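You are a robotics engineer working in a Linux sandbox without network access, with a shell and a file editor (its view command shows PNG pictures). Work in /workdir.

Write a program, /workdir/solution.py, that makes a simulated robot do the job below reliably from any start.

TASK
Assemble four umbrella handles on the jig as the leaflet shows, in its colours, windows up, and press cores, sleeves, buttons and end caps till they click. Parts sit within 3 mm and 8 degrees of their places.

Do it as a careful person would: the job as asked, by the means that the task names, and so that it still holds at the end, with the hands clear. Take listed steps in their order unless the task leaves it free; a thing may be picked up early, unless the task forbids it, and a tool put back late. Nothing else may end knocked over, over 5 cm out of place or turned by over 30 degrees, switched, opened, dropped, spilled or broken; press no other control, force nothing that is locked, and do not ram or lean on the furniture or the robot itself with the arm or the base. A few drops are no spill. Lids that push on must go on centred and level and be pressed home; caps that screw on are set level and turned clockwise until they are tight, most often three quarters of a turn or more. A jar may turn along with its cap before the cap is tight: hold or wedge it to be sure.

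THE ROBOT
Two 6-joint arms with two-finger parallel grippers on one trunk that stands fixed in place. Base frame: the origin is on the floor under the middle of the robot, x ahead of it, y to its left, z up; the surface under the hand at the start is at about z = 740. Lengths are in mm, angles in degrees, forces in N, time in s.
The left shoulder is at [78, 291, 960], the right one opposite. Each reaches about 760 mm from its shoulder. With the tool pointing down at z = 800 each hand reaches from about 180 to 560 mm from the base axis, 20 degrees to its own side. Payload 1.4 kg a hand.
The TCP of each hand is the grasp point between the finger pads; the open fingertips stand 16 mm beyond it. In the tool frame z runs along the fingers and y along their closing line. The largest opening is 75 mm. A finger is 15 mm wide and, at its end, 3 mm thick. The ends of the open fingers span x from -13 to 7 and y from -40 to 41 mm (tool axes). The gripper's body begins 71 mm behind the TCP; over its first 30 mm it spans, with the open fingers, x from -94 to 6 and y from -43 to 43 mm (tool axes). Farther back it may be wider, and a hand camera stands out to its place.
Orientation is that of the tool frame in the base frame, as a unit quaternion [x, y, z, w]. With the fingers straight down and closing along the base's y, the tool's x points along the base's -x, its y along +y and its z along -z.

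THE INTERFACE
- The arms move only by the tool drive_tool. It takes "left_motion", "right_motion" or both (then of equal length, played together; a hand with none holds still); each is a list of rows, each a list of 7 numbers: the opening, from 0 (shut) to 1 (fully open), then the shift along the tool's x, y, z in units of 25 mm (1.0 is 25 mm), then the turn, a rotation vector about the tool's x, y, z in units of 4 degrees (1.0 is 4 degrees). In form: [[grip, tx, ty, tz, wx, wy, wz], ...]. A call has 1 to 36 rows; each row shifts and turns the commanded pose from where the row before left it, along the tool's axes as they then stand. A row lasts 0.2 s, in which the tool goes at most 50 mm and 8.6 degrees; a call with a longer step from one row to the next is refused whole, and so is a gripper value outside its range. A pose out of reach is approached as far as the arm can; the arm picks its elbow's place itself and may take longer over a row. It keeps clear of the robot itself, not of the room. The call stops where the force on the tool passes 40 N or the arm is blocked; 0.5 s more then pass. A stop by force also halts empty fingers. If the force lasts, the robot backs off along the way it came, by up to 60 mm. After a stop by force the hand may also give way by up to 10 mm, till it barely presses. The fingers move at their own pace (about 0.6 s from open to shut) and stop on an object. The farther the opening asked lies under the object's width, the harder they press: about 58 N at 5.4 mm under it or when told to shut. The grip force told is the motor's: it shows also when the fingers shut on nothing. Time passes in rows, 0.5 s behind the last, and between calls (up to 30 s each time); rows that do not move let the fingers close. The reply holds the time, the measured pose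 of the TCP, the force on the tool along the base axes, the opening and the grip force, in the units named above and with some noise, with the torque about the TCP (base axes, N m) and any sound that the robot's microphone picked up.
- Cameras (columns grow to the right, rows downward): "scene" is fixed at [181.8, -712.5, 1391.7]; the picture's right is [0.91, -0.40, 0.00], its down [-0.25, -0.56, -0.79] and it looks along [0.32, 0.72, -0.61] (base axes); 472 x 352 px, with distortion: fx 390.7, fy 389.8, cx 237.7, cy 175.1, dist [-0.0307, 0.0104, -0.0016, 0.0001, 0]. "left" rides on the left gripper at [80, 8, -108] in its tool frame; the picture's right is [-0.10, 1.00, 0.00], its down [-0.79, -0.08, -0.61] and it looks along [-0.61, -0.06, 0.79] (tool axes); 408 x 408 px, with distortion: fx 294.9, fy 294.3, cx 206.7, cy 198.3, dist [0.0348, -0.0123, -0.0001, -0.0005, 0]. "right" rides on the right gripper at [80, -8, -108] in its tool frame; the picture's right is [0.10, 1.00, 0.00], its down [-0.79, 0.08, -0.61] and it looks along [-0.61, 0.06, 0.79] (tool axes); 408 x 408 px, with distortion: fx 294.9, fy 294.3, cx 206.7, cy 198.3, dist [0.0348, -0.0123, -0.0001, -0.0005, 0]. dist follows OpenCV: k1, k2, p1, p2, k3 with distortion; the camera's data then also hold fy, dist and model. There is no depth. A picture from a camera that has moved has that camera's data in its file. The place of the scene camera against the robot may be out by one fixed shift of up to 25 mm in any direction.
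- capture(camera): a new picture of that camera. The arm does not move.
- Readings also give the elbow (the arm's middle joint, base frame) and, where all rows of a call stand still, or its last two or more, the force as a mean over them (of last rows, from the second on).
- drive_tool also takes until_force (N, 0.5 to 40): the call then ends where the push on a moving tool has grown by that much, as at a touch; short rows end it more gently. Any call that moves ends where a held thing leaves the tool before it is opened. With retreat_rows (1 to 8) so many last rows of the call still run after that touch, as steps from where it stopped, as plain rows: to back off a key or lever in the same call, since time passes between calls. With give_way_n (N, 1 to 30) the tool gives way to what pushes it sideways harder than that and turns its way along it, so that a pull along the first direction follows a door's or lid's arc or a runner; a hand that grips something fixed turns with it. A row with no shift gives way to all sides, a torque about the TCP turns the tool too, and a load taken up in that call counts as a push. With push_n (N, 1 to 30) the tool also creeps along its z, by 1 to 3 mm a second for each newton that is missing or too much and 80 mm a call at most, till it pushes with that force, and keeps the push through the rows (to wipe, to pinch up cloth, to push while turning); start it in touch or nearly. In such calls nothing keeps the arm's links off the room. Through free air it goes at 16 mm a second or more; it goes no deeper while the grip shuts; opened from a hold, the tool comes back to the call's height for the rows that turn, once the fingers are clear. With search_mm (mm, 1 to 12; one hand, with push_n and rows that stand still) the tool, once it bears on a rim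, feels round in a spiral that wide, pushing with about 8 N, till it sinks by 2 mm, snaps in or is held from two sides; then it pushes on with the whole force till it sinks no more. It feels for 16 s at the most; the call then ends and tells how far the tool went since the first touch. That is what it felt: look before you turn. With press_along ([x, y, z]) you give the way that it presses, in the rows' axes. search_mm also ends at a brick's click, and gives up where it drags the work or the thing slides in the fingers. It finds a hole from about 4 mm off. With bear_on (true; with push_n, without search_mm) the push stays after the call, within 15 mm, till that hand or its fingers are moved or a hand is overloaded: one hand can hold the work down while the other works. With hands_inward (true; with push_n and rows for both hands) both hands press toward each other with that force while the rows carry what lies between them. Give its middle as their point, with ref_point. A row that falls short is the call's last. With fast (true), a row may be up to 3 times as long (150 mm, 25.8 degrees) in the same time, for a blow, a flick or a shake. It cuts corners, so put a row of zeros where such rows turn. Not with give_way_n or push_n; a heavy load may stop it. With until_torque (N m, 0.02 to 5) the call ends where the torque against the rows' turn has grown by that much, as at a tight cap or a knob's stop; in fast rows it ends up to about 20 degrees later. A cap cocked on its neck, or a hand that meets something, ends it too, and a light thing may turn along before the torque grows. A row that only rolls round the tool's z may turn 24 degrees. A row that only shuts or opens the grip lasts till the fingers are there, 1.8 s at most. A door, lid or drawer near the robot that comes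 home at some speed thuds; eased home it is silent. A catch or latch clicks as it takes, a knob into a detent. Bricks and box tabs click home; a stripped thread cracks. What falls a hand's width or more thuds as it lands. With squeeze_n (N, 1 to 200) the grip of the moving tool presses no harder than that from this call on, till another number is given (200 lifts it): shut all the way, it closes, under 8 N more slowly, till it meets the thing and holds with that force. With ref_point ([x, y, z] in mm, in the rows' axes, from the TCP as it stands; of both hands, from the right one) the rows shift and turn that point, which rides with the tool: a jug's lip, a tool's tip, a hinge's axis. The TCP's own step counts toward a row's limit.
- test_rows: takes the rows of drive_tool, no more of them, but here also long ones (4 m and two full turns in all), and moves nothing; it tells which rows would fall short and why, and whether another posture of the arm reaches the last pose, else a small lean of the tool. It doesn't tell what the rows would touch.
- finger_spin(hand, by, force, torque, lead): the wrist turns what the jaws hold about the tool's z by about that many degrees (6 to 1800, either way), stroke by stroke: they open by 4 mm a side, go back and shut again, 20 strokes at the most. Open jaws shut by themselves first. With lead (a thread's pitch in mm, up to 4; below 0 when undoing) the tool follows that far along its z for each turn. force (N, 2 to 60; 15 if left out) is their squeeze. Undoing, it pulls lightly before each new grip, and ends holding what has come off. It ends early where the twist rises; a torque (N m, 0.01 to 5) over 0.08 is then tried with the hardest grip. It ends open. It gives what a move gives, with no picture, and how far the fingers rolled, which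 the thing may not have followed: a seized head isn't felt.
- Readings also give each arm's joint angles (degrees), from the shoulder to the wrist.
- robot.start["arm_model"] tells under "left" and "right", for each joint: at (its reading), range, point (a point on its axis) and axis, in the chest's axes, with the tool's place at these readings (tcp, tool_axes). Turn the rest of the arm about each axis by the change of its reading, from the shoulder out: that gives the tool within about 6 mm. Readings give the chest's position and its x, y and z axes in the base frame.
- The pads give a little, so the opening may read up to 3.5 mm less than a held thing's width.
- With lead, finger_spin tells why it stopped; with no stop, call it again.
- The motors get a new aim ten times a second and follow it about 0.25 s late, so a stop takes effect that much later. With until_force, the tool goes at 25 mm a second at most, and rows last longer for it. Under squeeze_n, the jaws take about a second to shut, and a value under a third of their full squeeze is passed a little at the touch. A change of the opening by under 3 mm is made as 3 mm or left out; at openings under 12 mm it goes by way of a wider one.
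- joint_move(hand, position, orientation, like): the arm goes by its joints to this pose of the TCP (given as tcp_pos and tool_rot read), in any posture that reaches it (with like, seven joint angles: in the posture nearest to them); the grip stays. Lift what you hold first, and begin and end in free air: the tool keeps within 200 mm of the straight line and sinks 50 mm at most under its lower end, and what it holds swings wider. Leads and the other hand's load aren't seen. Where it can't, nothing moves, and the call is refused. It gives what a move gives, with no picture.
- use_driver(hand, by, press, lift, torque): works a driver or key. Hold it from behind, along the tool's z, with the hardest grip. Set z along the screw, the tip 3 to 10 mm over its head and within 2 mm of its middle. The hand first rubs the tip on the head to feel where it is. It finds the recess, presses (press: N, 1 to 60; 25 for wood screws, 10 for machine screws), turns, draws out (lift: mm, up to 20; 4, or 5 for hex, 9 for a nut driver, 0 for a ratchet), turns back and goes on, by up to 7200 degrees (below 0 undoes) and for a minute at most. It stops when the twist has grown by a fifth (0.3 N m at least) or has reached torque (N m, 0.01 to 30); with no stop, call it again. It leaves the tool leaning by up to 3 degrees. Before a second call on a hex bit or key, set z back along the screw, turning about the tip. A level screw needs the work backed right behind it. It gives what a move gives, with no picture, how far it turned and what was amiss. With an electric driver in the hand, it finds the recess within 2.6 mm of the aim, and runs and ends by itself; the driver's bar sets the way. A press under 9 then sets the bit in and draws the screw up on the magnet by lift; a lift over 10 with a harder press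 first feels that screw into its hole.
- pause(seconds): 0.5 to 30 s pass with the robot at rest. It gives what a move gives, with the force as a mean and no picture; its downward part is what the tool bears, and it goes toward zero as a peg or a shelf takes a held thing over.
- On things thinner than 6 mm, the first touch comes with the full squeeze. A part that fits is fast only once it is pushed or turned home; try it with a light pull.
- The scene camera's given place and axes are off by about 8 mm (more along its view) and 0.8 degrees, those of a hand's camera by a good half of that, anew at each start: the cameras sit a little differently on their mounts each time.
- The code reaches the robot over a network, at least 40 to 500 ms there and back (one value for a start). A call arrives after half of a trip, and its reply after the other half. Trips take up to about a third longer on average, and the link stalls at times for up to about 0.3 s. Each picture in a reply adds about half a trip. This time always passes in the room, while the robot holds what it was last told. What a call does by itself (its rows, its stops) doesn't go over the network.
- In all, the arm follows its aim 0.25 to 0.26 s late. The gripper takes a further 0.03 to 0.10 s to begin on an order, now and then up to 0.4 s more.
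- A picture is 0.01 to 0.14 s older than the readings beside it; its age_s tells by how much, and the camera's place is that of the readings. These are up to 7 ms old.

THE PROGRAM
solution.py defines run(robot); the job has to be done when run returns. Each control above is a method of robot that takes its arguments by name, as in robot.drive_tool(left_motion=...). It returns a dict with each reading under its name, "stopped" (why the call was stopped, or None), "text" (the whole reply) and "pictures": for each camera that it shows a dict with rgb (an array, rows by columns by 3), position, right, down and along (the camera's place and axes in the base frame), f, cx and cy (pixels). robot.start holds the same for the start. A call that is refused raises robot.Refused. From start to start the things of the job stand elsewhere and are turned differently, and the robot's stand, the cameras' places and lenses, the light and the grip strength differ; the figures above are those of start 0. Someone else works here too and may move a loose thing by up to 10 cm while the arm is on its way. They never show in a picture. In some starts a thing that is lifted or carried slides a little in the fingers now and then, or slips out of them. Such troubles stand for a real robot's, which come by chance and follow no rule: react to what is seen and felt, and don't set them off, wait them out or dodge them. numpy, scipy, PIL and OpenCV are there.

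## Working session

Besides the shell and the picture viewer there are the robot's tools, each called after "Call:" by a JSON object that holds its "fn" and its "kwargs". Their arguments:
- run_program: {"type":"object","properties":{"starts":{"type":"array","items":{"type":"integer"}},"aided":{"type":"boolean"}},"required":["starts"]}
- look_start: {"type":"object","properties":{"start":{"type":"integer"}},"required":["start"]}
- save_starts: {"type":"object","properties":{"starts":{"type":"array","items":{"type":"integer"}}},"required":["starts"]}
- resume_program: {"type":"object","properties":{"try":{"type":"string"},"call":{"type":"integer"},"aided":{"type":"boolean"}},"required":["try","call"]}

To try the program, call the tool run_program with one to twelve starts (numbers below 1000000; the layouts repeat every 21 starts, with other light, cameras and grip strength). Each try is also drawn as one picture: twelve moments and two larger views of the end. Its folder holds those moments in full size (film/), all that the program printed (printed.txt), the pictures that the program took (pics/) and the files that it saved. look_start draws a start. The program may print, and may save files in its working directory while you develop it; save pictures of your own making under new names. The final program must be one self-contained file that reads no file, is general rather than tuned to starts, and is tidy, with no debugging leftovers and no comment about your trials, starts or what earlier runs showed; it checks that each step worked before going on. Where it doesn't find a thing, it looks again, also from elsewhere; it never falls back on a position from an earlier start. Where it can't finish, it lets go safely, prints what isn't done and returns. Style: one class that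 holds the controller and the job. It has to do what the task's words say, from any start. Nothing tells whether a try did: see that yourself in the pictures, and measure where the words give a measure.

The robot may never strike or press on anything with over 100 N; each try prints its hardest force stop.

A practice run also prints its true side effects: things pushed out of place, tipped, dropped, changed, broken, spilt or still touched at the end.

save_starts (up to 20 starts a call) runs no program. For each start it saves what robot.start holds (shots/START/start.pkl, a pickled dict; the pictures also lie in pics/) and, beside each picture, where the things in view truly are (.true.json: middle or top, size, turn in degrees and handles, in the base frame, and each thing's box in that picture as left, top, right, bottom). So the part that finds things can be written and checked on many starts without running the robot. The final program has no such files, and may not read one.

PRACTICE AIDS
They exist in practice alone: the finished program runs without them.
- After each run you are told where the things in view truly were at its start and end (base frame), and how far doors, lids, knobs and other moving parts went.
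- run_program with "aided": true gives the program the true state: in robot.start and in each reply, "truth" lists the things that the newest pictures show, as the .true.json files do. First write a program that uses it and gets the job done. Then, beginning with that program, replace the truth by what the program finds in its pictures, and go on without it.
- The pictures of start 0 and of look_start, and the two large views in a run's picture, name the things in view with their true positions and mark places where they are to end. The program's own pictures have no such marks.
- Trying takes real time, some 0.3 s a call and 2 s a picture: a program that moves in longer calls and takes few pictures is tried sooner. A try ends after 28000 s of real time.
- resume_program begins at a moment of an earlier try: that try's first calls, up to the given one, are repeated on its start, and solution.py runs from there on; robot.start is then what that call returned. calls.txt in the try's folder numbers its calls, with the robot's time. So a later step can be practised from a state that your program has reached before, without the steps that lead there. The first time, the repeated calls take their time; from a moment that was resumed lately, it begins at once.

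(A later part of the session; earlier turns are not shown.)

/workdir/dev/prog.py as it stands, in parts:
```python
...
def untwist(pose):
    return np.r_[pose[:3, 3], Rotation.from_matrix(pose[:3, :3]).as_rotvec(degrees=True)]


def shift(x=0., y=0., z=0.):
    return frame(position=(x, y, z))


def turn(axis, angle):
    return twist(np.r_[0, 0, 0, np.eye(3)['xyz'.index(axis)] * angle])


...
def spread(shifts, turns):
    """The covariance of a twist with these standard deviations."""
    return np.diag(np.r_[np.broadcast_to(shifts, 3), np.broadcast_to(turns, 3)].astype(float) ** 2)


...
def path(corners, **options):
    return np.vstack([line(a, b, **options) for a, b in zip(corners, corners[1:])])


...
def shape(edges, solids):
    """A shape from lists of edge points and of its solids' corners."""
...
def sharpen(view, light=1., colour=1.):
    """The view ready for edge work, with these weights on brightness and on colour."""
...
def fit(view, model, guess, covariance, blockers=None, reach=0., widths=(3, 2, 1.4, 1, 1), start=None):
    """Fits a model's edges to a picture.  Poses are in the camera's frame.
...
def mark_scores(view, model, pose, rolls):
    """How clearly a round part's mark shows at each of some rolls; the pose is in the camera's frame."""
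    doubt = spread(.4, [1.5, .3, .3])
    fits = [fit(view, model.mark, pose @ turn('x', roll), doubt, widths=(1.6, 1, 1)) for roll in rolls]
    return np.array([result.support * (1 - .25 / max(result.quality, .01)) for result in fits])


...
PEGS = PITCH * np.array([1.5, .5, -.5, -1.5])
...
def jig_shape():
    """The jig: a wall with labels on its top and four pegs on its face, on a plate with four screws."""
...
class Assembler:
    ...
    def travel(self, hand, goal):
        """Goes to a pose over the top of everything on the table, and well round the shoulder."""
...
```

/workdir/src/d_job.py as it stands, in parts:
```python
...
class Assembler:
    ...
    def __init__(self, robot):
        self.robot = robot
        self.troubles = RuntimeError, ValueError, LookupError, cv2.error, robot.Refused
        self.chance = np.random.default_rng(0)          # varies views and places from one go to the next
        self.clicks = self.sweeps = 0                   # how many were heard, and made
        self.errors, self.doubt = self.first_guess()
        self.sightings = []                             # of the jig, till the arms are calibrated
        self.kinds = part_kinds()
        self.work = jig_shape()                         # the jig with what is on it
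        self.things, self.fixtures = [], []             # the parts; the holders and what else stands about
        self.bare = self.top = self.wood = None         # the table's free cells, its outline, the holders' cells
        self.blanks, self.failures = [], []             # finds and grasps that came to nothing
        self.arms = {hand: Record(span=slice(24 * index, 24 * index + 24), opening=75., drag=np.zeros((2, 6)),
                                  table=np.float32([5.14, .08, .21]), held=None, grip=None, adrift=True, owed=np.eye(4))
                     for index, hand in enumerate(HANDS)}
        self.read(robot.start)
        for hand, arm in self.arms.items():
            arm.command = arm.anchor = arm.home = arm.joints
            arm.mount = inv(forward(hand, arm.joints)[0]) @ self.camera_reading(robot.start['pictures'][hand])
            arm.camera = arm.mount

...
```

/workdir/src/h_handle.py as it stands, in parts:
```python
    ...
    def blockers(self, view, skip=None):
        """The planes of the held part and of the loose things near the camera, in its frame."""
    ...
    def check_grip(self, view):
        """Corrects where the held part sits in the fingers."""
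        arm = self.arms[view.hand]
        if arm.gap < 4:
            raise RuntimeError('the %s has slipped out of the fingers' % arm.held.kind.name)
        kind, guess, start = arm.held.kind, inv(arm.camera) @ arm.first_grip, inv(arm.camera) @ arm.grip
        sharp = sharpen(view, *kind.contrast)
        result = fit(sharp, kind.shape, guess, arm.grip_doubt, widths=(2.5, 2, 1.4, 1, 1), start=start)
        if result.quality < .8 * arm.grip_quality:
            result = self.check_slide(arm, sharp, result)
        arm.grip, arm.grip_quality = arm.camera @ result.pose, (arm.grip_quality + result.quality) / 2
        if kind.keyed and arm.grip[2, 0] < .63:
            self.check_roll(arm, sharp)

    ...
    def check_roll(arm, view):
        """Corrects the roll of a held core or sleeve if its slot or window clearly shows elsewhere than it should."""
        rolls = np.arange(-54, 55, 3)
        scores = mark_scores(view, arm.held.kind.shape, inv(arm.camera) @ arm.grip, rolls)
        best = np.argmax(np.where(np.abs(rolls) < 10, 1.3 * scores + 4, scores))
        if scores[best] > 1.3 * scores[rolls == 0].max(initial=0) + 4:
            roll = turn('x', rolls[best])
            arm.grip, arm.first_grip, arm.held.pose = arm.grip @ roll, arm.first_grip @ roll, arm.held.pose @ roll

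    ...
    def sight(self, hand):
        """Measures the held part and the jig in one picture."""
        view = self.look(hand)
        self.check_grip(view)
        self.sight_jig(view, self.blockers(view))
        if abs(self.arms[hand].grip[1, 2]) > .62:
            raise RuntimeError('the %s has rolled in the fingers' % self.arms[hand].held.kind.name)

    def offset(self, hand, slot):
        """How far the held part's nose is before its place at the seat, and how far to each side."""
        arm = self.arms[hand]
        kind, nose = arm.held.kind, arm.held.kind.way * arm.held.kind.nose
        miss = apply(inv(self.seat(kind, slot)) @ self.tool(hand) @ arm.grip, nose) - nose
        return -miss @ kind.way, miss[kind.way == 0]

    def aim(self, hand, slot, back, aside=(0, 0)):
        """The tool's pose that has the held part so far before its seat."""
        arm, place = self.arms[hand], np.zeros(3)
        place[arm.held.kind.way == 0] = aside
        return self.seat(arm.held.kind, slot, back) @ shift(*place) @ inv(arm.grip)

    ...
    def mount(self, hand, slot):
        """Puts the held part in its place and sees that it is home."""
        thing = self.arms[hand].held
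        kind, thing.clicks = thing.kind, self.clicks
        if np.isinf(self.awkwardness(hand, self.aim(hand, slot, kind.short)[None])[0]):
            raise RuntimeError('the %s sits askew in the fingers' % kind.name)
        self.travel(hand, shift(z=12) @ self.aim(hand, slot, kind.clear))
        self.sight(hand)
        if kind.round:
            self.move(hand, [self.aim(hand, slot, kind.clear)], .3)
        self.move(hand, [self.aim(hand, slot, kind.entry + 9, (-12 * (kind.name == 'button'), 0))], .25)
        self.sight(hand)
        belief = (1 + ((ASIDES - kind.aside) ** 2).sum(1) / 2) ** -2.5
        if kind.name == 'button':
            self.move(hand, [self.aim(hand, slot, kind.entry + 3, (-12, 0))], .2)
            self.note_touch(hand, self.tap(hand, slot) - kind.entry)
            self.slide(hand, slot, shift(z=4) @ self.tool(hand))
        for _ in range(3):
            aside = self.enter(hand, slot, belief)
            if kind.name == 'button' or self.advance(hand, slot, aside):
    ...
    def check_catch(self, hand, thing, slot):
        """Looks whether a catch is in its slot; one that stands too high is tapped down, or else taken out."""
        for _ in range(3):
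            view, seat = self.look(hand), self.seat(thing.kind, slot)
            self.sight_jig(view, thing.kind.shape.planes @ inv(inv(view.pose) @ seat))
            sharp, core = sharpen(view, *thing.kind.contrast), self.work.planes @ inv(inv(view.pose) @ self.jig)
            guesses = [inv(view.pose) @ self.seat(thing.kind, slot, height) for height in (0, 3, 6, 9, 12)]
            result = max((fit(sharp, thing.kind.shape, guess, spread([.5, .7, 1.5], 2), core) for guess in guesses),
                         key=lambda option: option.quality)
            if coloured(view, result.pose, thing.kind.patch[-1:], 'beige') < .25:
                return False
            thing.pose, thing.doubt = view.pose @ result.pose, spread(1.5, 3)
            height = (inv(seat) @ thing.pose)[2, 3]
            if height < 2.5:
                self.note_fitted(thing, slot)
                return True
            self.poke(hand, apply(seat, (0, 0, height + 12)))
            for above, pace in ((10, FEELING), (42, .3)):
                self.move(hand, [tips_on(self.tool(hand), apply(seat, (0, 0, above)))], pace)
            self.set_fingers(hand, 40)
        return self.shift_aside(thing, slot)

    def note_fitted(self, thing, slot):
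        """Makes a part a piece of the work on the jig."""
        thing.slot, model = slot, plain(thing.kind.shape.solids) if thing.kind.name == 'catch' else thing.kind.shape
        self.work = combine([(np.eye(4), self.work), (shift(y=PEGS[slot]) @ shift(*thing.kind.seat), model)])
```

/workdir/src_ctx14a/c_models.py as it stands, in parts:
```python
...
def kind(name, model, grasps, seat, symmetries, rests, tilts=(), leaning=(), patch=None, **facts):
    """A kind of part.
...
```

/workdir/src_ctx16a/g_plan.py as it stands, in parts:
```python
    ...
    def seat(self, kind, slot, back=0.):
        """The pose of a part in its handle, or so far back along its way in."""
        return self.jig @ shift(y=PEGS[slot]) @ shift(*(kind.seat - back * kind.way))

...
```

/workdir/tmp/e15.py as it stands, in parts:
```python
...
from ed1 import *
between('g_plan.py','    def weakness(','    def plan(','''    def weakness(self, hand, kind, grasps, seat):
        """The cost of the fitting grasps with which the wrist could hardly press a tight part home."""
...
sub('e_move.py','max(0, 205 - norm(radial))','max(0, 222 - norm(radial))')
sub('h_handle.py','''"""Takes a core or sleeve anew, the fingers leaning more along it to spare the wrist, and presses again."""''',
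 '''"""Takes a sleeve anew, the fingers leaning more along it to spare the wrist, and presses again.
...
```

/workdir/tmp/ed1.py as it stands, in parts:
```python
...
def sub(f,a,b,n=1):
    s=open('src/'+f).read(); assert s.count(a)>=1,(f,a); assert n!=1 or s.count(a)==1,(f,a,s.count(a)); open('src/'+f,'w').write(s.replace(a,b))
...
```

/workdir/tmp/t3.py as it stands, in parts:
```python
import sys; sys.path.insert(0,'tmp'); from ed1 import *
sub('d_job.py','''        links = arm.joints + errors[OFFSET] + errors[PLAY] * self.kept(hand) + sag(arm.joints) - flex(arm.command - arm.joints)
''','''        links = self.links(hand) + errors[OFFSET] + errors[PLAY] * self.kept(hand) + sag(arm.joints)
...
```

```bash
cd /workdir && cat dev/dv.py; cat tmp/v1.py; cat tmp/ed1.py; cat tmp/bc.py; cat tmp/bc2.py; sed -n 250,262p src/f_find.py
```

```text
import os; os.environ["OPENBLAS_NUM_THREADS"]="1"
import sys,pickle,glob,inspect,time
from prog import *
cv2.setNumThreads(1)
np.set_printoptions(precision=2,suppress=True,linewidth=200)
def load(f): return pickle.load(open(f,'rb'))
def campose(p): return frame(Rotation.from_matrix(np.c_[p['right'],p['down'],p['along']]).as_matrix(),p['position'])
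NOM={'right':twist([80.37,-8.28,-107.76,-30.58,-27.75,81.13]),'left':twist([78.79,7.66,-107.94,-28.45,-31.37,91.8])}
def draw(v,items,s=2,gamma=True,crop=None,size=None):
    im=v.lens['rgb'][:,:,::-1]
    if gamma: im=(255*(im/255.)**.6).astype(np.uint8)
    im=cv2.resize(np.ascontiguousarray(im),None,fx=s,fy=s,interpolation=cv2.INTER_CUBIC)
    for it in items:
        T,m=it[:2]; col=it[2] if len(it)>2 else (0,255,0)
        e=visible(v,T,m,it[3] if len(it)>3 else None)[0]
        for u in project(v.lens,apply(T,e[:,:3])): cv2.circle(im,tuple(np.round(((u+.5)*s-.5)*16).astype(int)),11,col,-1,cv2.LINE_AA,4)
    if size:
        c=project(v.lens,items[0][0][:3,3]) if crop is None else np.array(crop)
        im=cv2.getRectSubPix(im,(size,size),tuple(map(float,c*s)))
    return np.ascontiguousarray(im[::-1,::-1])
def grid(ims,cols):
    H=max(i.shape[0] for i in ims);W=max(i.shape[1] for i in ims);o=np.zeros((H*((len(ims)+cols-1)//cols),W*cols,3),np.uint8)
    for k,i in enumerate(ims): o[k//cols*H:k//cols*H+i.shape[0],k%cols*W:k%cols*W+i.shape[1]]=i
    return o
def label(im,t): cv2.putText(im,t,(3,13),0,.45,(0,0,0),3); cv2.putText(im,t,(3,13),0,.45,(0,255,255),1); return im
def shapefit(items,build,fixed=(),widths=(2,1.5,1,1,1),sd=1.,par=None):
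    """items: dict(v,T,T0,cov,[blk]); optimises poses T and the keyword parameters of build"""
    p0={k:v.default for k,v in inspect.signature(build).parameters.items()}; p0.update(par or {}); par=dict(p0); names=[k for k in par if k not in fixed]; N=len(names)
    for w in widths:
        m=build(**par); ms=[build(**{**par,k:par[k]+1e-3}) for k in names]
        H=np.eye(N)/sd**2; g=np.array([p0[k]-par[k] for k in names])/sd**2; back=[]; allr=[]
        for d in items:
            v,T=d['v'],d['T']; e,ix=visible(v,T,m,d.get('blk'))
            if len(e)<8: continue
            u,n,Jp=outline(v,T,e); r,q=match(v,u,n,w); Js=[]
            for m2 in ms:
                if len(m2.edges)!=len(m.edges): Js.append(0*r); continue
                de=(m2.edges-m.edges)[ix]/1e-3; dirn=(e[:,:3]-m.edges[ix,:3])/np.where(e[:,6:7]==0,1,e[:,6:7])
                Js.append((Jp[:,:3]*(de[:,:3]+dirn*de[:,6:7])).sum(1))
            Js=np.stack(Js,1); ww=e[:,7]*q/(1+(2*r/w)**2)/(.7*w)**2; I=inv(d['cov'])
            A=Jp.T@(Jp*ww[:,None])+I; B=Jp.T@(Js*ww[:,None]); b=Jp.T@(ww*r)+I@untwist(inv(T)@d['T0'])
            H+=Js.T@(Js*ww[:,None])-B.T@inv(A)@B; g+=Js.T@(ww*r)-B.T@inv(A)@b; back.append((d,A,B,b)); allr.append(np.c_[ix,r,q])
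            d['Q']=e[:,7]@(q*np.exp(-.5*(r/.8)**2))/e[:,7].sum()
        s=np.linalg.solve(H,g)
        for k,x in zip(names,s): par[k]+=x
        for d,A,B,b in back: d['T']=d['T']@twist(np.linalg.solve(A,b-B@s))
    print(', '.join('%s=%.2f'%(k,par[k]) for k in par)); print('  sd',np.sqrt(np.diag(inv(H)))); print('  Q',np.percentile([d.get('Q',0) for d in items],[0,10,50,90]))
    return par,np.vstack(allr)
import json
def looks(run,s):
    L=[]
    with open(glob.glob(f'/workdir/runs/{run}_start{s}')[0]+'/looks.pkl','rb') as f:
        while True:
            try: L.append(pickle.load(f)); L[-1]['dir']=f'/workdir/runs/{run}_start{s}'
            except EOFError: break
    P=sorted([f[:-4] for f in glob.glob(L[0]['dir']+'/pics/*.png') if '/000_' not in f],key=lambda f:int(f.split('/')[-1].split('_')[0])); N=sorted({d['n'] for d in L}); P=P[len(P)-len(N):]
    M=dict(zip(N,P))
    for d in L: d['file']=M[d['n']]
    return L
def lview(d):
    b=d['file']; assert b.endswith(d['h']); p=json.load(open(b+'.json')); p['rgb']=cv2.imread(b+'.png')[:,:,::-1].copy()
    v=prepare(p,d['table']); v.pose=d['pose']; v.hand=d['h']; v.gap=d['gap']; v.joints=d['q']; v.command=d['c']; v.n=d['n']
    F=combine([(inv(d['camera']),finger_shape(d['gap']))]); v.blockers,v.free=F.planes,~cover(v,F.solids,3); return v
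def state(run,s,n):
    A=Assembler.__new__(Assembler); vars(A).update(load(f'/workdir/runs/{run}_start{s}/state_{n:04d}.pkl')); K=part_kinds()
    for k in K: vars(A.kinds[k]).update(vars(K[k]))
    return A
import sys;sys.path.insert(0,'/workdir/dev')
from dv import *
def view(f):
    d=load(f); v=prepare(d['pic'],d['table']); v.pose=d['pose']; v.blockers=finger_shape(d['gap']).planes@d['camera']; return d,v
if __name__=='__main__':
    out,s,cols,size=sys.argv[1],float(sys.argv[2]),int(sys.argv[3]),int(sys.argv[4]); ims=[]
    for pat in sys.argv[5:]:
        for f in sorted(glob.glob(pat)):
            d,v=view(f); c=project(v.lens,apply(inv(d['camera']),(0,0,12)))
            ims.append(label(draw(v,[],s,crop=c,size=size),f.split('/')[1][4:]+' '+f.split('/')[-1][4:-4]))
    cv2.imwrite(out,grid(ims,cols))
import re
def sub(f,a,b,n=1):
    s=open('src/'+f).read(); assert s.count(a)>=1,(f,a); assert n!=1 or s.count(a)==1,(f,a,s.count(a)); open('src/'+f,'w').write(s.replace(a,b))
def between(f,a,b,new):
    s=open('src/'+f).read(); i=s.index(a); j=s.index(b,i) if b else len(s); open('src/'+f,'w').write(s[:i]+new+s[j:])
from v1 import *
from multiprocessing import Pool
rows=pickle.load(open('tmp/bc.pkl','rb')); K=part_kinds(); kind=K['button']
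def job(row):
    run,st,slot,d,T=row
    view=lview(d); seat=d['jig']@shift(-29.5,PEGS[slot],21); sharp=sharpen(view,*kind.contrast); G=inv(view.pose)@seat
    work=combine([(np.eye(4),jig_shape()),(shift(-55.6,PEGS[slot]),K['sleeve'].shape)]).planes@inv(inv(view.pose)@d['jig'])
    a=fit(sharp,kind.shape,G@shift(z=.4),spread([.8,.7,.5],[2,2,3]),work)
    H=[shift(z=2)@turn(ax,an) for ax in 'xy' for an in (-17,17)]+[shift(z=-2.5)@turn('z',yaw)@rest for yaw in (0,45,90,135) for rest in kind.rests]
    F=[fit(sharp,kind.shape,G@h,upright_doubt(h,[4,3,.8],7),work,reach=16) for h in H]
    b=max(F,key=lambda f:f.quality*f.support**.3)
    return np.r_[a.quality,a.support,coloured(view,a.pose@shift(z=1.5),kind.patch,BUTTONS[slot]),b.quality,b.support,coloured(view,b.pose,kind.patch,BUTTONS[slot]),untwist(inv(G)@a.pose),untwist(inv(G)@b.pose)]
with Pool(2) as p: R=np.array(p.map(job,rows))
pickle.dump(R,open('tmp/bc2.pkl','wb'))
np.set_printoptions(precision=2)
good=np.array([bool(r[4]) and r[4][0][2]<1.2 for r in rows]); print(good.sum()); print(np.percentile(np.c_[R[:,:6],R[:,3]-R[:,0],R[:,6:12]][good],[0,2,10,50,90,98,100],axis=0))
for r,x,g in zip(rows,R,good):
    if not g or x[3]-x[0]>.15: print(r[0],r[1],r[2],r[3]['n'],r[4] and (np.round(r[4][0],1),r[4][1:]),x[:6],np.round(x[6:12]),np.round(x[12:]))
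            near = in_sight(view, places)[1] & (norm(places - view.pose[:3, 3], axis=1) < 360)
            for place, tilt in product(places[near], tilts):
                guess = inv(view.pose) @ shift(*place) @ tilt
                rough = fit(view, rim, guess, spread([6, 20, 20], [.1, 7, 7]), reach=26)
                if rough.quality > .45 and coloured(view, rough.pose, [rim.edges[:, :3]], 'white') > .4:
                    outer, inner = (fit(view, model, rough.pose, spread(.5, .5), blockers, widths=(1.4, 1))
                                    for model in (rim, hole))
                    pose = view.pose @ outer.pose @ shift(6)
                    if outer.quality > .66 and outer.support > 18 and TABLE < pose[2, 3] < TABLE + 28:
                        finds.append((outer.quality, pose, inner.quality > .4))
        for score, pose, _ in finds:
            open_up = any(hollow and norm((other - pose)[:3, 3]) < 15 for _, other, hollow in finds)
            yield score, pose @ turn('z', 180 * open_up)cat: tmp/bc.py: No such file or directory
```

```bash
cd /workdir && cp -r src src_ctx17a && cat > tmp/e17a.py <<'EOF'
import sys; sys.path.insert(0,'tmp')
from ed1 import *
# 1
sub('h_handle.py',"""        scores = mark_scores(view, arm.held.kind.shape, inv(arm.camera) @ arm.grip, rolls)
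        best = np.argmax(np.where(np.abs(rolls) < 10, 1.3 * scores + 4, scores))
        if scores[best] > 1.3 * scores[rolls == 0].max(initial=0) + 4:
            roll = turn('x', rolls[best])
""","""        scores = mark_scores(sharpen(view, 8), arm.held.kind.shape, inv(arm.camera) @ arm.grip, rolls)
        if scores.max() > 1.2 * scores[np.abs(rolls) < 4].max(initial=0) + 3.3:
            roll = turn('x', rolls[np.argmax(scores)])
""")
sub('h_handle.py',"self.check_roll(arm, sharp)","self.check_roll(arm, view)")
# 2
sub('d_job.py',"""        self.work = jig_shape()                         # the jig with what is on it
""","""        self.work = jig_shape()                         # the jig with what is on it
        self.rolls = np.zeros(4)                        # of the cores on their pegs
""")
sub('g_plan.py',"return self.jig @ shift(y=PEGS[slot]) @ shift(*(kind.seat - back * kind.way))","return self.jig @ shift(y=PEGS[slot]) @ turn('x', self.rolls[slot]) @ shift(*(kind.seat - back * kind.way))")
sub('h_handle.py',"(shift(y=PEGS[slot]) @ shift(*thing.kind.seat), model)","(inv(self.jig) @ self.seat(thing.kind, slot), model)")
sub('h_handle.py','''        """Measures the held part and the jig in one picture."""''','''        """Measures the held part and the jig in one picture, and gives that."""''')
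sub('h_handle.py',"""            raise RuntimeError('the %s has rolled in the fingers' % self.arms[hand].held.kind.name)
""","""            raise RuntimeError('the %s has rolled in the fingers' % self.arms[hand].held.kind.name)
        return view

    def note_roll(self, view, slot):
        \"\"\"Measures by its slot how a core is rolled on its peg, so that the other parts can follow it.\"\"\"
        core = self.kinds['core']
        guess, doubt = inv(view.pose) @ self.seat(core, slot), spread(.15, [3, .2, .2])
        result = fit(sharpen(view, 4), core.shape.mark, guess, doubt, self.blockers(view), widths=(2.5, 1.6, 1, 1))
        if result.quality > .5:
            self.rolls[slot] = np.clip(self.rolls[slot] + .85 * untwist(inv(guess) @ result.pose)[3], -4.5, 4.5)
""")
sub('h_handle.py',"""        self.travel(hand, shift(z=12) @ self.aim(hand, slot, kind.clear))
        self.sight(hand)
        if kind.round:
""","""        self.travel(hand, shift(z=12) @ self.aim(hand, slot, kind.clear))
        view = self.sight(hand)
        if kind.name == 'catch':
            self.note_roll(view, slot)
        if kind.round:
""")
# 3
sub('h_handle.py',"""            guesses = [inv(view.pose) @ self.seat(thing.kind, slot, height) for height in (0, 3, 6, 9, 12)]
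            result = max((fit(sharp, thing.kind.shape, guess, spread([.5, .7, 1.5], 2), core) for guess in guesses),
                         key=lambda option: option.quality)
""","""            fits = [fit(sharp, thing.kind.shape, inv(view.pose) @ seat @ shift(z=height) @ turn('x', roll),
                        spread([.5, .7, 1.5], [5 if roll else 2, 2, 2]), core)
                    for height, roll in (*product((0, 3, 6, 9, 12), [0]), *product((7, 11), (-35, -18, 18, 35)))]
            result = max(fits, key=lambda option: option.quality)
""")
EOF
python tmp/e17a.py && python build.py && grep -n "def axes" -A4 src/h_handle.py; bash tmp/lg.sh 065 638 290 420 'jig\[|settle|locate' | head -90
```

```text
216:    def axes(self, kind):
217-        """The way a kind of part goes in, and the two directions across it."""
218-        return np.array([kind.way, *np.eye(3)[kind.way == 0]]) @ self.jig[:3, :3].T
219-
220-    def slide(self, hand, slot, goal):
== catch 0 call 293
 inspect[293+9] beige catch (495 440 753) yaw 0 tilt 0 s0.90 -> (496 440 753) yaw 1 tilt 0 s0.85 T(495 441 753) yaw 0.0 tilt 0
 pick[302] left cost 0.0 w 22.5 open 36.5 [ -0.8 0. 15.8 0. -10. 0. ] tool [ 0. -10. 1.]
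 grip[314] gap 21.7 Q 0.69 [-0.16 0. -0.02 -0.04 1.12 0.17] 
 mount[314]
 grip[316] gap 21.7 Q 0.69 [-0.13 -0.01 -0.02 -0.01 1.37 0.25] 
 grip[318] gap 21.7 Q 0.60 [-0.41 -0.09 0.07 -0.07 0.84 0.15] 
 grip[320] gap 21.7 Q 0.62 [-0.5 -0.03 0.27 0.13 0.87 0.14] 
 grip[323] gap 21.7 Q 0.64 [-0.82 -0.03 0.69 0.13 0.67 0.16] 
 slide 24.0 (-0.7 0.1) r[ 0.1 -0.3 0.1] -> 16.6 (0.3 -0.2) r[ 0.1 -0.6 0.5]
 entered[326] [0. 0.]
 slide 16.6 (0.3 -0.2) r[ 0.1 -0.6 0.5] -> 16.2 (0.3 -0.6) r[-0.4 -0.4 0.1]
 nudge (2.5, 1.5) 16.6 (0.1 -1.3) r[-0.4 -0.4 -0. ]
 slide 16.6 (0.1 -1.3) r[-0.4 -0.4 -0. ] -> 16.2 (-0.0 -0.3) r[-0.2 -0.2 -0.3]
 nudge (3.0, 3.0) 16.5 (0.7 -1.4) r[-0.3 -0.3 -0.3]
 slide 16.5 (0.7 -1.4) r[-0.3 -0.3 -0.3] -> 16.5 (0.8 -0.6) r[-0.3 -0.3 -0.1]
 nudge (3.5, 4.5) 16.4 (1.5 -0.1) r[-0.2 -0.4 0.1]
 slide 16.4 (1.5 -0.1) r[-0.2 -0.4 0.1] -> 16.3 (1.0 -1.9) r[-0.3 -0.4 -0.1]
 nudge (4.0, 6.0) 16.3 (1.4 -1.4) r[-0.5 -0.4 0.1]
 slide 16.3 (1.4 -1.4) r[-0.5 -0.4 0.1] -> 16.2 (0.4 -2.4) r[-0.4 -0.3 -0.1]
 nudge (4.5, 7.5) 16.2 (-0.0 -1.1) r[-0.4 -0.1 0. ]
 poke [0.27 0.23 0.73] T(494 141 796) yaw 0.0 tilt 33 at [494.57 140.39 809.92]
 poke [-0.14 0.26 0.8 ] T(494 141 796) yaw 0.0 tilt 33 at [494.54 140.39 810.02]
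 catch check[354] T(494 141 796) yaw 0.0 tilt 33
 MOUNTED catch 0 clicks 4
== catch 1 call 354
 inspect[354+5] beige catch (361 -104 754) yaw -30 tilt 0 s0.91 -> (360 -105 753) yaw -29 tilt 1 s0.89 T(359 -106 753) yaw 150.0 tilt 0
 pick[359] left cost 0.0 w 22.5 open 36.5 [ -0.8 0. 15.8 0. -10. 0. ] tool [ -2. -10. -29.]
 grip[373] gap 21.7 Q 0.65 [ 0.44 -0.03 0.33 -0.25 0.33 -0.18] 
 mount[373]
 grip[375] gap 21.7 Q 0.65 [ 0.45 -0.07 0.13 -0.02 0.55 0.28] 
 grip[377] gap 21.7 Q 0.64 [ 0.24 0.03 0.4 0.1 0.37 -0.09] 
 grip[379] gap 21.7 Q 0.64 [ 0.21 -0.05 0.44 -0. 0.16 0.11] 
 grip[381] gap 21.7 Q 0.68 [ 0.14 -0.04 0.51 0.01 -0.16 0.24] 
 slide 24.2 (-0.6 -0.2) r[-0.2 -0.7 -0.4] -> 21.0 (-0.5 0.0) r[-0.2 -0.5 -0.3]
 nudge (2.2, 1.3) 20.8 (-0.3 0.5) r[-0.1 -0.6 -0.3]
 touch -0.21
 grip[385] gap 21.7 Q 0.65 [-0. 0.01 -0. 0.07 -0.1 -0.03] 
 slide 20.5 (-0.0 0.6) r[0.4 0.1 0.3] -> 15.4 (-0.0 0.2) r[ 0.3 -0.1 0.3]
 entered[390] [0.5 0. ]
 slide 15.4 (-0.0 0.2) r[ 0.3 -0.1 0.3] -> 10.7 (0.6 -1.1) r[ 0.2 -0.2 -0.1]
 catch check[395] T(494 61 786) yaw 179.0 tilt 3
 MOUNTED catch 1 clicks 4
== catch 2 call 395
 inspect[395+5] beige catch (558 -410 753) yaw 110 tilt 3 s0.94 -> (561 -412 753) yaw 110 tilt 2 s0.85 T(563 -411 753) yaw 110.0 tilt 0
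 pick[400] right cost 0.3 w 22.5 open 36.5 [ -1.3 0. 16. 0. -15. 0. ] tool [ -7. -13. -70.]
 grip[410] gap 21.7 Q 0.67 [ 0.34 -0.05 -0.56 -1.03 0.32 0.41] 
 mount[410]
 grip[412] gap 21.7 Q 0.66 [-0.08 -0.06 -0.29 -0.99 0.04 0.23] 
 grip[414] gap 21.7 Q 0.64 [-0.17 -0.08 -0.22 -1.12 0.2 0.28] 
 grip[416] gap 21.7 Q 0.65 [-0.12 -0.09 -0.23 -0.95 0.34 0.26] 
 grip[421] gap 21.7 Q 0.65 [-0.11 -0.08 -0.24 -0.92 0.08 0.31] 
 slide 20.1 (-2.7 -0.9) r[ 0. 0.4 -0.2] -> 22.0 (-2.5 -0.0) r[ 0.2 0. -0.2]
 nudge (2.2, 1.3) 22.0 (-1.9 -0.2) r[ 0.4 -0. -0.2]
 touch 0.53
 grip[429] gap 21.7 Q 0.59 [ 0.06 -0.02 0.11 -0.15 -0.11 0.22] 
 slide 23.9 (-0.7 -1.1) r[-0.3 0. 0.1] -> 17.0 (0.4 0.3) r[-0.1 -0.5 0.2]
 entered[434] [0. 0.]
 slide 17.0 (0.4 0.3) r[-0.1 -0.5 0.2] -> 8.9 (0.7 -0.0) r[ 0. -0.3 -0.4]
 catch check[439] T(494 -21 786) yaw 180.0 tilt 2
 MOUNTED catch 2 clicks 4
```

```bash
cd /workdir && cat src/e_move.py; cat tmp/lg.sh; cat tmp/ov.sh; cat dev/wrap.py; cat tmp/z.py
```

```text
    # ------------------------------------------------------------------------------ moving and pushing

    def links(self, hand):
        """The angles of an arm's links."""
        arm = self.arms[hand]
        return arm.joints - flex(arm.command - arm.joints)

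    def strain(self, hand, joints, force):
        """How far the commands have to lead the joints for the tool to push with a force, or with each of some."""
        pose, jacobian = forward(hand, joints + self.errors[self.arms[hand].span][OFFSET])
        return np.degrees(np.degrees(force @ pose[:3, :3] @ jacobian[:3]) / 1000 / STIFFNESS)

    def friction(self, hand, way=0.):
        """How far the joints trail their commands as they turn one way (1) or the other (-1), or are at ease (0)."""
        arm = self.arms[hand]
        pose, jacobian = forward(hand, arm.joints)
        levers = -np.degrees(pose[2, :3] @ jacobian[:3])
        size = FRICTION + LEVER_FRICTION * levers + BEND_FRICTION * arm.joints + arm.drag[1]
        return LAG_AT_EASE[hand] + arm.drag[0] + way * size

    def note_lag(self, hand, way, excess):
        """Learns from the joints that have just turned and trailed by so much more than foreseen."""
        arm, excess = self.arms[hand], np.clip(excess, -.5, .5) * way
        arm.drag = np.clip(arm.drag + [.22 * excess * way, .1 * excess], [[-.6], [-.3]], [[.6], [.3]])

    def steer(self, hand, goals, pace):
        """Takes the links through joint angles: each command leads by the friction of the way its joint goes."""
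        now, commands, way = self.links(hand), [], np.zeros(6)
        low, easy, high = self.friction(hand, np.array([[-1], [0], [1]]))
        lead = np.clip(self.arms[hand].command - now, low, high)
        for goal in goals:
            way = np.sign(goal - now) * (np.abs(goal - now) > .04)
            lag = easy + way * (high - easy) * (1 if pace < .5 else .6)
            fresh = np.where(way, lag + flex(lag), lead)
            if pace < .5 and np.abs(fresh - lead).max() > .4:
                commands.append((now + .85 * fresh + .15 * lead, 1.))
            now, lead = np.where(way, goal, now), fresh
            commands.append((now + lead, pace))
        if self.drive({hand: commands}, 1):
            raise RuntimeError('the arm met something on its way')
        if FEELING < pace < .5:
            self.note_lag(hand, way, now - self.links(hand))

    def step(self, hand, steps):
        """Turns some links by a little."""
        arm, start, way = self.arms[hand], self.links(hand), np.sign(steps)
        lag = self.friction(hand, way) - way * EASE
        lag += .18 * np.clip(start + steps + flex(lag) - arm.joints, -1, 1)
        lag = np.where(way, lag, np.clip(arm.command - arm.joints, *self.friction(hand, np.array([[-.55], [.55]]))))
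        command = start + steps + flex(lag) + lag
        if self.drive({hand: [(command + way * KICK, 1.), (command, 1.)]}):
            raise RuntimeError('the arm met something on its way')
        self.note_lag(hand, way, start + steps - self.links(hand))

    def route(self, hand, poses, step):
        """The joint angles along straight lines from where the tool is through these poses."""
        points = [self.tool(hand)]
        for goal in poses:
            start = points[-1]
            way = untwist(inv(start) @ goal)
            count = int(max(norm(way[:3]), 3 * norm(way[3:])) / step + .99)
            points += [start @ twist(way * (i + 1) / count) for i in range(count)]
        goals, room = self.angles(hand, np.array(points[1:] or points))
        if room.min() < -8:
            raise RuntimeError('a pose is out of reach')
        return goals

    def move(self, hand, poses, pace=1.):
        """Moves the tool along straight lines."""
        self.steer(hand, self.route(hand, poses, 45 * pace), pace)

    def lowest(self, hand, pose):
        """The height of the lowest point of a hand and what it holds, at a tool pose."""
        arm = self.arms[hand]
        load = [apply(arm.grip, solid) for solid in arm.held.kind.shape.solids] if arm.held else []
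        return apply(pose, np.vstack([hand_points(arm.gap)] + load))[:, 2].min()

    def above(self, hand, pose):
        """The pose raised over everything on the table, and drawn in as far as the arm's reach asks."""
        pose = shift(z=max(0, SAFE_HEIGHT - self.lowest(hand, pose))) @ pose
        inward = unit((base_of(hand) - pose)[:3, 3] * (1, 1, 0))
        poses = np.array([shift(*inward * length) @ pose for length in range(0, 61, 5)])
        return poses[np.argmax(np.minimum(self.angles(hand, poses)[1], 0))]

    def travel(self, hand, goal):
        """Goes to a pose over the top of everything on the table, and well round the shoulder."""
        up, over = self.above(hand, self.tool(hand)), self.above(hand, goal)
        radials = [(pose @ (0, 0, -108, 1) - base_of(hand)[:, 3])[:3] * (1, 1, 0) for pose in (up, over)]
        first, last = (shift(*unit(radial) * max(0, 222 - norm(radial))) @ pose
                       for radial, pose in zip(radials, (up, over)))
        poses, ends = [up, first], self.angles(hand, np.array([first, last]))[0]
        self.arms[hand].drag[0] /= 2
        if self.arms[hand].adrift:
            self.move(hand, poses, .5)
            poses = []
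            with suppress(self.robot.Refused):
                self.take_command(hand, ends[0])
        count = int(np.abs(ends[1] - ends[0]).max() / 7) + 1
        for part in np.arange(1, count) / count:
            pose = first @ inv(forward(hand, ends[0])[0]) @ forward(hand, ends[0] + part * (ends[1] - ends[0]))[0]
            pose[2, 3] = up[2, 3] + part * (over[2, 3] - up[2, 3])
            poses.append(self.above(hand, pose))
        self.move(hand, poses + [last, over, goal])

    def lift_clear(self, hand):
        """Raises a hand over everything on the table; if the robot's body is in its way, outward or by its joints."""
        pose = self.above(hand, self.tool(hand))
        for goal in (pose, shift(*25 * unit((pose - base_of(hand))[:3, 3] * (1, 1, 0)) + (0, 0, 10)) @ pose):
            with suppress(RuntimeError):
                return self.move(hand, [goal], .4)
        return self.take_command(hand, inverse(hand, around(hand, *PARKED))[0])

    def park(self, hand):
        if norm((self.tool(hand) - around(hand, *PARKED))[:3, 3]) > 40:
            self.travel(hand, around(hand, *PARKED))

    def make_room(self, hand):
        """Parks the other hand."""
        self.park(HANDS[hand == 'left'])

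    def settle(self, hand, goal, tolerance, point=np.eye(4), tries=6):
        """Brings a frame that rides with the tool to a goal, unless it is held up; gives the miss in tolerances.

        Each step turns only the joints that help more than they scatter.
        """
        arm, tolerance = self.arms[hand], np.array(tolerance, float)
        for attempt in range(tries + 1):
            miss = untwist(inv(self.tool(hand) @ point) @ goal) / tolerance
            if norm(miss) < 1 or attempt == tries or norm((miss * tolerance)[:3]) > 16:
                return norm(miss)
            jacobian = adjoint(inv(point)) @ forward(hand, arm.joints)[1] / tolerance[:, None]
            options = []
            for chosen in np.array(list(product((0, 1), repeat=6))[1:]):
                slopes = jacobian * chosen
                steps = np.linalg.solve(slopes.T @ slopes + .05 * np.eye(6), slopes.T @ miss) * chosen
                options.append((norm(miss - slopes @ steps) ** 2 + .4 * norm(slopes * SCATTER) ** 2, steps))
            self.step(hand, min(options, key=lambda option: option[0])[1])

    def strongest(self, hand, joints, axes, slant):
        """The greatest push along the first of three axes, if it may slant by so much to spare the wrist."""
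        angles = np.radians(np.arange(0, 360, 15))
        ways = np.c_[np.ones(len(angles)), slant * np.sin(angles), slant * np.cos(angles)] @ axes
        forces = ways * MOST_LAG / np.abs(self.strain(hand, joints, ways)).max(1, keepdims=True)
        force = forces[np.argmax(forces @ axes[0])]
        return force * min(1, MOST_FORCE / norm(force))

    def neutral(self, hand):
        """The command that holds the arm where it is, with no push."""
        return self.links(hand) + self.friction(hand)

    def nudge(self, hand, axes, along, across):
        """Pushes lightly along the first of three axes while a side force goes round, so that an edge slips in."""
        joints = self.arms[hand].joints
        pose, jacobian = forward(hand, joints)
        steps = np.linalg.solve(jacobian, np.r_[axes[0] @ pose[:3, :3], 0, 0, 0])
        command = self.links(hand) + self.friction(hand, np.clip(steps / .05, -.8, .8) * (STIFFNESS > 50))
        angles = np.radians(np.arange(0, 361, 45))
        forces = [(along, across * np.sin(angle), across * np.cos(angle)) for angle in angles] + [(along, 0, 0)]
        self.drive({hand: [(command + self.strain(hand, joints, force @ axes), .5) for force in forces]})

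    def press(self, hand, axes):
        """Pushes ever harder along the first of three axes till the part clicks; tells whether it did.

        At the wrist's limit the push slants, and the big joints are rocked to free them of their friction.
        """
        joints, start, command, clicks = self.arms[hand].joints, self.tool(hand), self.neutral(hand), self.clicks
        straight, *slanted = (self.strongest(hand, joints, axes, slant) for slant in (0, .15, .3, .45))
        rocks = np.vstack([np.zeros(6), np.kron(np.eye(6)[:3], [[1], [-1]]) * FRICTION * 2, np.zeros(6)])
        sizes = np.r_[4, np.arange(10, norm(straight) - 1, 4)]
        steps = [(straight * size / norm(straight), rocks[:1]) for size in sizes]
        for force, leads in steps + [(force, rocks) for force in [straight] + slanted]:
            stop = self.drive({hand: [(command + self.strain(hand, joints, force) + lead, .6) for lead in leads]})
            if stop or self.clicks > clicks or norm(self.tool(hand)[:3, 3] - start[:3, 3]) > 16:
                break
        self.drive({hand: [(self.neutral(hand), 1.)]})
        return self.clicks > clicks

    def set_fingers(self, hand, opening):
        """Opens or shuts the fingers; gives the gap that they stop at."""
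        self.arms[hand].opening = opening
        self.drive({hand: []}, 1)
        return self.arms[hand].gap
#!/bin/bash
# run start from to [exclude regex]
awk -v a=$3 -v b=$4 '/^==/{n=($3=="call"?$4:$5)} n>=a&&n<b' /workdir/runs/$1_start$2/out.txt | grep -v -E "${5:-jig\[|^      }" | sed -E 's/ +/ /g; s/ t [0-9]+ cpu.*//; s/\| true [a-z ]*/T/' | cut -c1-170
#!/bin/bash
for d in /workdir/runs/$1_start*; do s=${d##*start}; echo -n "## $s ($((s%21))): "; grep -E "^==|Trying|Not done|Stopped|ABORT|Trace|All four|STAGED|STOCK|NONE|REVISIT" $d/out.txt | awk '/^==/{printf "%s%s@%s ", substr($2,1,3), ($3=="call"?"":$3), ($3=="call"?$4:$5); next} /STAGED/{printf "S "; next} /STOCK/{printf "SURVEY "; next} /REVISIT/{printf "RE "; next} /NONE/{printf "NONE "; next} {sub(/Trying again: the /,""); printf "[%s] ", substr($0,1,26)}'; echo; done
import sys;sys.path.insert(0,'/workdir/dev')
from ex import *
def run(robot): go(robot)
# run:start:x,y,z:call,call..  zoomed crops round a point (program's own pose)
from v1 import *
ims=[]; S=float(os.environ.get('S',3)); Z=int(os.environ.get('Z',330))
for a in sys.argv[1:]:
    run,s,p,calls=a.split(':'); L=looks(run,int(s)); p=np.array(eval(p),float)
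    for c in calls.split(','):
        n=min({d['n'] for d in L},key=lambda m:abs(m-int(c))); d=[d for d in L if d['n']==n][-1]; v=lview(d)
        ims.append(label(draw(v,[],S,crop=project(v.lens,apply(inv(d['pose']),p)),size=Z),'%s %d %s'%(s,n,d['h'])))
cv2.imwrite('tmp/o.png',grid(ims,int(os.environ.get('COLS',4))))
```

```bash
cd /workdir && bash tmp/ov.sh 065 | grep -E "## (648|645)"; grep -E "^==|Trying|BUTTON|REVISIT|poke|pick\[|STAGED|inspect|floor|MOUNTED|STOCK" runs/065_start648/out.txt | awk '/^== button 0/{p=1} p' | sed -E 's/ +/ /g; s/ t [0-9]+ cpu.*//; s/\| true [a-z ]*/T/' | cut -c1-150 | head -90
```

```text
## 645 (15): SURVEY NONE SURVEY cle@150 S NONE SURVEY NONE cle@252 S cor0@273 cor1@313 cor2@362 cor3@408 cat0@451 cat1@509 S cat1@531 cat2@579 cat3@616 S cat3@637 sle1@676 sle2@724 sle3@763 sle0@802 but0@840 S but0@863 but1@924 SURVEY NONE but1@990 SURVEY NONE but1@1054 SURVEY NONE but1@1117 SURVEY NONE but1@1181 SURVEY NONE but1@1244 SURVEY NONE but1@1309 SURVEY NONE but1@1374 SURVEY NONE but1@1438 SURVEY S but1@1507 NONE but1@1519 SURVEY NONE but1@1585 SURVEY NONE but1@1649 SURVEY S but1@1714 NONE but2@1727 but3@1788 cap0@1851 cap2@1889 cap3@1928 [Not done: button of handle] end@1972 
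## 648 (18): SURVEY cle@80 S S cor0@131 cor1@171 cor2@213 cor3@258 cat0@304 cat1@341 cat2@399 cat3@436 sle1@476 sle2@529 sle3@579 [sleeve does not go home] sle3@718 sle0@767 but0@806 S but0@830 but1@890 but1@958 RE but1@972 NONE but1@985 SURVEY [button is not where it was] but1@1054 NONE but1@1066 SURVEY NONE but1@1131 SURVEY NONE but1@1196 SURVEY NONE but1@1262 SURVEY NONE but1@1327 SURVEY NONE but1@1392 SURVEY NONE but1@1460 SURVEY NONE but1@1525 SURVEY [fingers missed the button] but1@1598 NONE but2@1610 [fingers missed the button] but2@1631 [fingers do not get round t] but2@1649 [button is not where it was] but2@1657 but2@1725 RE but2@1735 NONE but2@1747 SURVEY NONE but2@1813 SURVEY NONE but2@1878 SURVEY but2@1931 SURVEY but2@1985 SURVEY but2@2038 SURVEY but2@2090 SURVEY NONE but2@2155 SURVEY but3@2208 cap0@2276 [ABORT] 
== button 0 call 806
 inspect[806+5] red button (294 -286 744) yaw -36 tilt 1 s1.02 -> (295 -284 744) yaw -34 tilt 2 s0.97 T(292 -285 744) yaw 146.0 tilt 0
 pick[811] right cost 0.0 w 11.2 open 25.2 [ -0.8 0. 17.1 0. -10. 0. ] tool [ -4. -9. -34.]
 STAGED red button (332 -74 744) yaw 120 tilt 0 s0.97 call 830
== button 0 call 830
 inspect[830+5] red button (332 -74 744) yaw 120 tilt 0 s0.97 -> (333 -78 744) yaw 119 tilt 2 s0.97 T(331 -78 744) yaw -61.0 tilt 0
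 pick[835] left cost 0.0 w 11.2 open 25.2 [ -0.8 0. 17.1 0. -10. 0. ] tool [ -7. -8. -61.]
 floor 0.24
 poke [ 0.96 -0.12 0.62] T(495 189 804) yaw 0.0 tilt 2 at [495.18 191.16 808.06]
 BUTTON[868] True 0
 MOUNTED button 0 clicks 9
== button 1 call 890
 inspect[890+5] white button (576 -370 744) yaw -32 tilt 2 s0.87 -> (578 -372 744) yaw -32 tilt 2 s0.81 T(572 -374 744) yaw -33.0 tilt 0
 pick[895] right cost 3.2 w 11.2 open 25.2 [ -5.3 0. 16.8 0. -35. 0. ] tool [ -9. -32. -32.]
 floor -0.37
 poke [ 2.09 1.47 -0.55] T(489 111 805) yaw -3.0 tilt 20 at [495.26 111.05 808.13]
 poke [ 3.32 1.99 -8.52] T(488 109 805) yaw -6.0 tilt 23 at [495.24 111.03 808.14]
 BUTTON[931] False None
 MOUNTED button 1 clicks 9
== button 1 call 958
 REVISIT white button (492 111 805) yaw 1 tilt 1 s0.81
 poke [ 0.88 -0.75 -6.89] T(488 109 805) yaw -4.0 tilt 23 at [495.24 111.03 808.14]
 BUTTON[964] False None
== button 1 call 972
 inspect[972+13] white button (492 111 750) yaw 1 tilt 1 s0.81 -> NONE T(490 109 807) yaw 89.0 tilt 90
== button 1 call 985
STOCK call 1038 fixtures [[319.0, 319.0, 745.0], [359.0, -239.0, 745.0], 'tray (466 -248 754) yaw -6 tilt 1', [534.0, 397.0, 745.0], [712.0, 695.0, 88
 inspect[1038+12] white button (630 191 745) yaw -102 tilt 89 s0.59 -> (628 194 750) yaw 179 tilt 94 s0.51 | no truth near
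 pick[1050] left cost 13.0 w 13.2 open 27.2 [ 14. 5.2 5.9 -35.3 59.4 -10.3] tool [-16. -32. -29.]
Trying again: the button is not where it was seen
== button 1 call 1054
 inspect[1054+12] white button (628 194 750) yaw 179 tilt 94 s0.51 -> NONE | no truth near
== button 1 call 1066
STOCK call 1119 fixtures [[319.0, 318.0, 745.0], [359.0, -239.0, 745.0], 'tray (466 -249 755) yaw -6 tilt 1', [534.0, 397.0, 745.0], [697.0, 702.0, 88
 inspect[1119+12] white button (631 196 745) yaw -178 tilt 91 s0.45 -> NONE | no truth near
== button 1 call 1131
STOCK call 1184 fixtures [[319.0, 319.0, 745.0], [359.0, -237.0, 745.0], 'tray (465 -249 755) yaw -6 tilt 1', [535.0, 398.0, 745.0], [708.0, 698.0, 88
 inspect[1184+12] white button (627 92 768) yaw -16 tilt 25 s0.36 -> NONE | no truth near
== button 1 call 1196
STOCK call 1249 fixtures [[319.0, 319.0, 745.0], [359.0, -239.0, 745.0], 'tray (466 -248 754) yaw -6 tilt 1', [534.0, 397.0, 745.0], [698.0, 702.0, 88
 inspect[1249+13] white button (650 -201 743) yaw -79 tilt 1 s0.41 -> NONE | no truth near
== button 1 call 1262
STOCK call 1315 fixtures [[319.0, 318.0, 745.0], [359.0, -239.0, 745.0], 'tray (466 -249 755) yaw -6 tilt 1', [534.0, 397.0, 745.0], [694.0, 704.0, 88
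 inspect[1315+12] white button (461 220 752) yaw -180 tilt 2 s0.47 -> NONE T(494 191 803) yaw -1.0 tilt 5
== button 1 call 1327
STOCK call 1380 fixtures [[319.0, 319.0, 745.0], [359.0, -239.0, 745.0], 'tray (465 -249 755) yaw -6 tilt 1', [535.0, 397.0, 745.0], [708.0, 698.0, 88
 inspect[1380+12] white button (472 53 752) yaw 180 tilt 0 s0.63 -> NONE T(490 109 807) yaw 89.0 tilt 90
== button 1 call 1392
STOCK call 1447 fixtures [[319.0, 320.0, 745.0], [359.0, -239.0, 745.0], 'tray (466 -249 754) yaw -6 tilt 1', [534.0, 398.0, 745.0], [698.0, 703.0, 88
 inspect[1447+13] white button (495 -15 756) yaw 24 tilt 87 s0.47 -> NONE | no truth near
== button 1 call 1460
STOCK call 1513 fixtures [[319.0, 319.0, 745.0], [359.0, -237.0, 745.0], 'tray (465 -248 755) yaw -6 tilt 1', [534.0, 397.0, 745.0], [696.0, 703.0, 88
 inspect[1513+12] white button (601 476 757) yaw -132 tilt 25 s0.64 -> NONE | no truth near
== button 1 call 1525
STOCK call 1578 fixtures [[319.0, 319.0, 745.0], [359.0, -237.0, 745.0], 'tray (465 -249 755) yaw -6 tilt 1', [534.0, 397.0, 745.0], [708.0, 698.0, 88
 inspect[1578+8] white button (618 188 762) yaw -173 tilt 49 s0.60 -> (627 193 751) yaw 9 tilt 93 s0.57 | no truth near
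 pick[1586] left cost 13.9 w 11.2 open 25.2 [ -17.2 -2.8 7.9 90. 13.5 -144.1] tool [-12. -29. 3.]
Trying again: the fingers missed the button
== button 1 call 1598
 inspect[1598+12] white button (629 194 750) yaw -76 tilt 95 s0.57 -> NONE | no truth near
== button 2 call 1610
 inspect[1610+5] black button (455 -317 763) yaw -11 tilt 47 s0.87 -> (460 -318 762) yaw -9 tilt 48 s0.75 T(459 -317 754) yaw -12.0 tilt 0
 pick[1615] right cost 3.3 w 11.2 open 25.2 [ -5.3 0. 16.8 0. -35. 0. ] tool [ 0. 13. -8.]
 floor 3.49
Trying again: the fingers missed the button
== button 2 call 1631
 inspect[1631+4] black button (464 -318 763) yaw -11 tilt 47 s0.75 -> (459 -320 763) yaw 59 tilt 51 s0.77 T(459 -317 754) yaw -12.0 tilt 0
 pick[1635] right cost 11.5 w 18.7 open 32.7 [ -8.2 0.9 5.7 26. -54.2 -63.5] tool [ 0. -14. -1.]
Trying again: the fingers do not get round the button
== button 2 call 1649
 inspect[1649+4] black button (459 -315 761) yaw 56 tilt 48 s0.77 -> (460 -315 760) yaw -92 tilt 124 s0.71 T(459 -317 754) yaw -12.0 tilt 0
 pick[1653] right cost 13.9 w 14.6 open 28.6 [ -8.3 4.7 -4.7 73.2 -119.2 -96.3] tool [ -7. -47. -4.]
Trying again: the button is not where it was seen
== button 2 call 1657
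 inspect[1657+4] black button (460 -315 760) yaw -92 tilt 124 s0.71 -> (459 -318 761) yaw 1 tilt 132 s0.82 T(459 -317 754) yaw -12.0 tilt 0
 pick[1661] right cost 9.2 w 11.2 open 25.2 [ -5.3 0. 16.8 0. -35. 0. ] tool [-1. 13. 2.]
 floor -4.75
 poke [ 0.72 0.54 -0.48] T(495 29 805) yaw 2.0 tilt 14 at [495.59 31.23 808.05]
 poke [-0.37 -1.34 -8.32] | no truth near at [495.59 31.24 808.05]
 BUTTON[1698] False None
 MOUNTED button 2 clicks 9
== button 2 call 1725
 REVISIT black button (496 31 804) yaw 0 tilt 1 s0.82
 poke [ 1.63 -0.82 -5.96] | no truth near at [495.59 31.24 808.05]
 BUTTON[1727] False None
== button 2 call 1735
 inspect[1735+12] black button (496 31 750) yaw 0 tilt 1 s0.82 -> NONE T(495 15 752) yaw 131.0 tilt 0
== button 2 call 1747
STOCK call 1801 fixtures [[319.0, 320.0, 745.0], [359.0, -240.0, 745.0], 'tray (466 -249 754) yaw -6 tilt 1', [534.0, 397.0, 745.0], [698.0, 703.0, 88
 inspect[1801+12] black button (505 194 752) yaw 73 tilt 0 s0.65 -> NONE T(494 191 803) yaw -1.0 tilt 5
```

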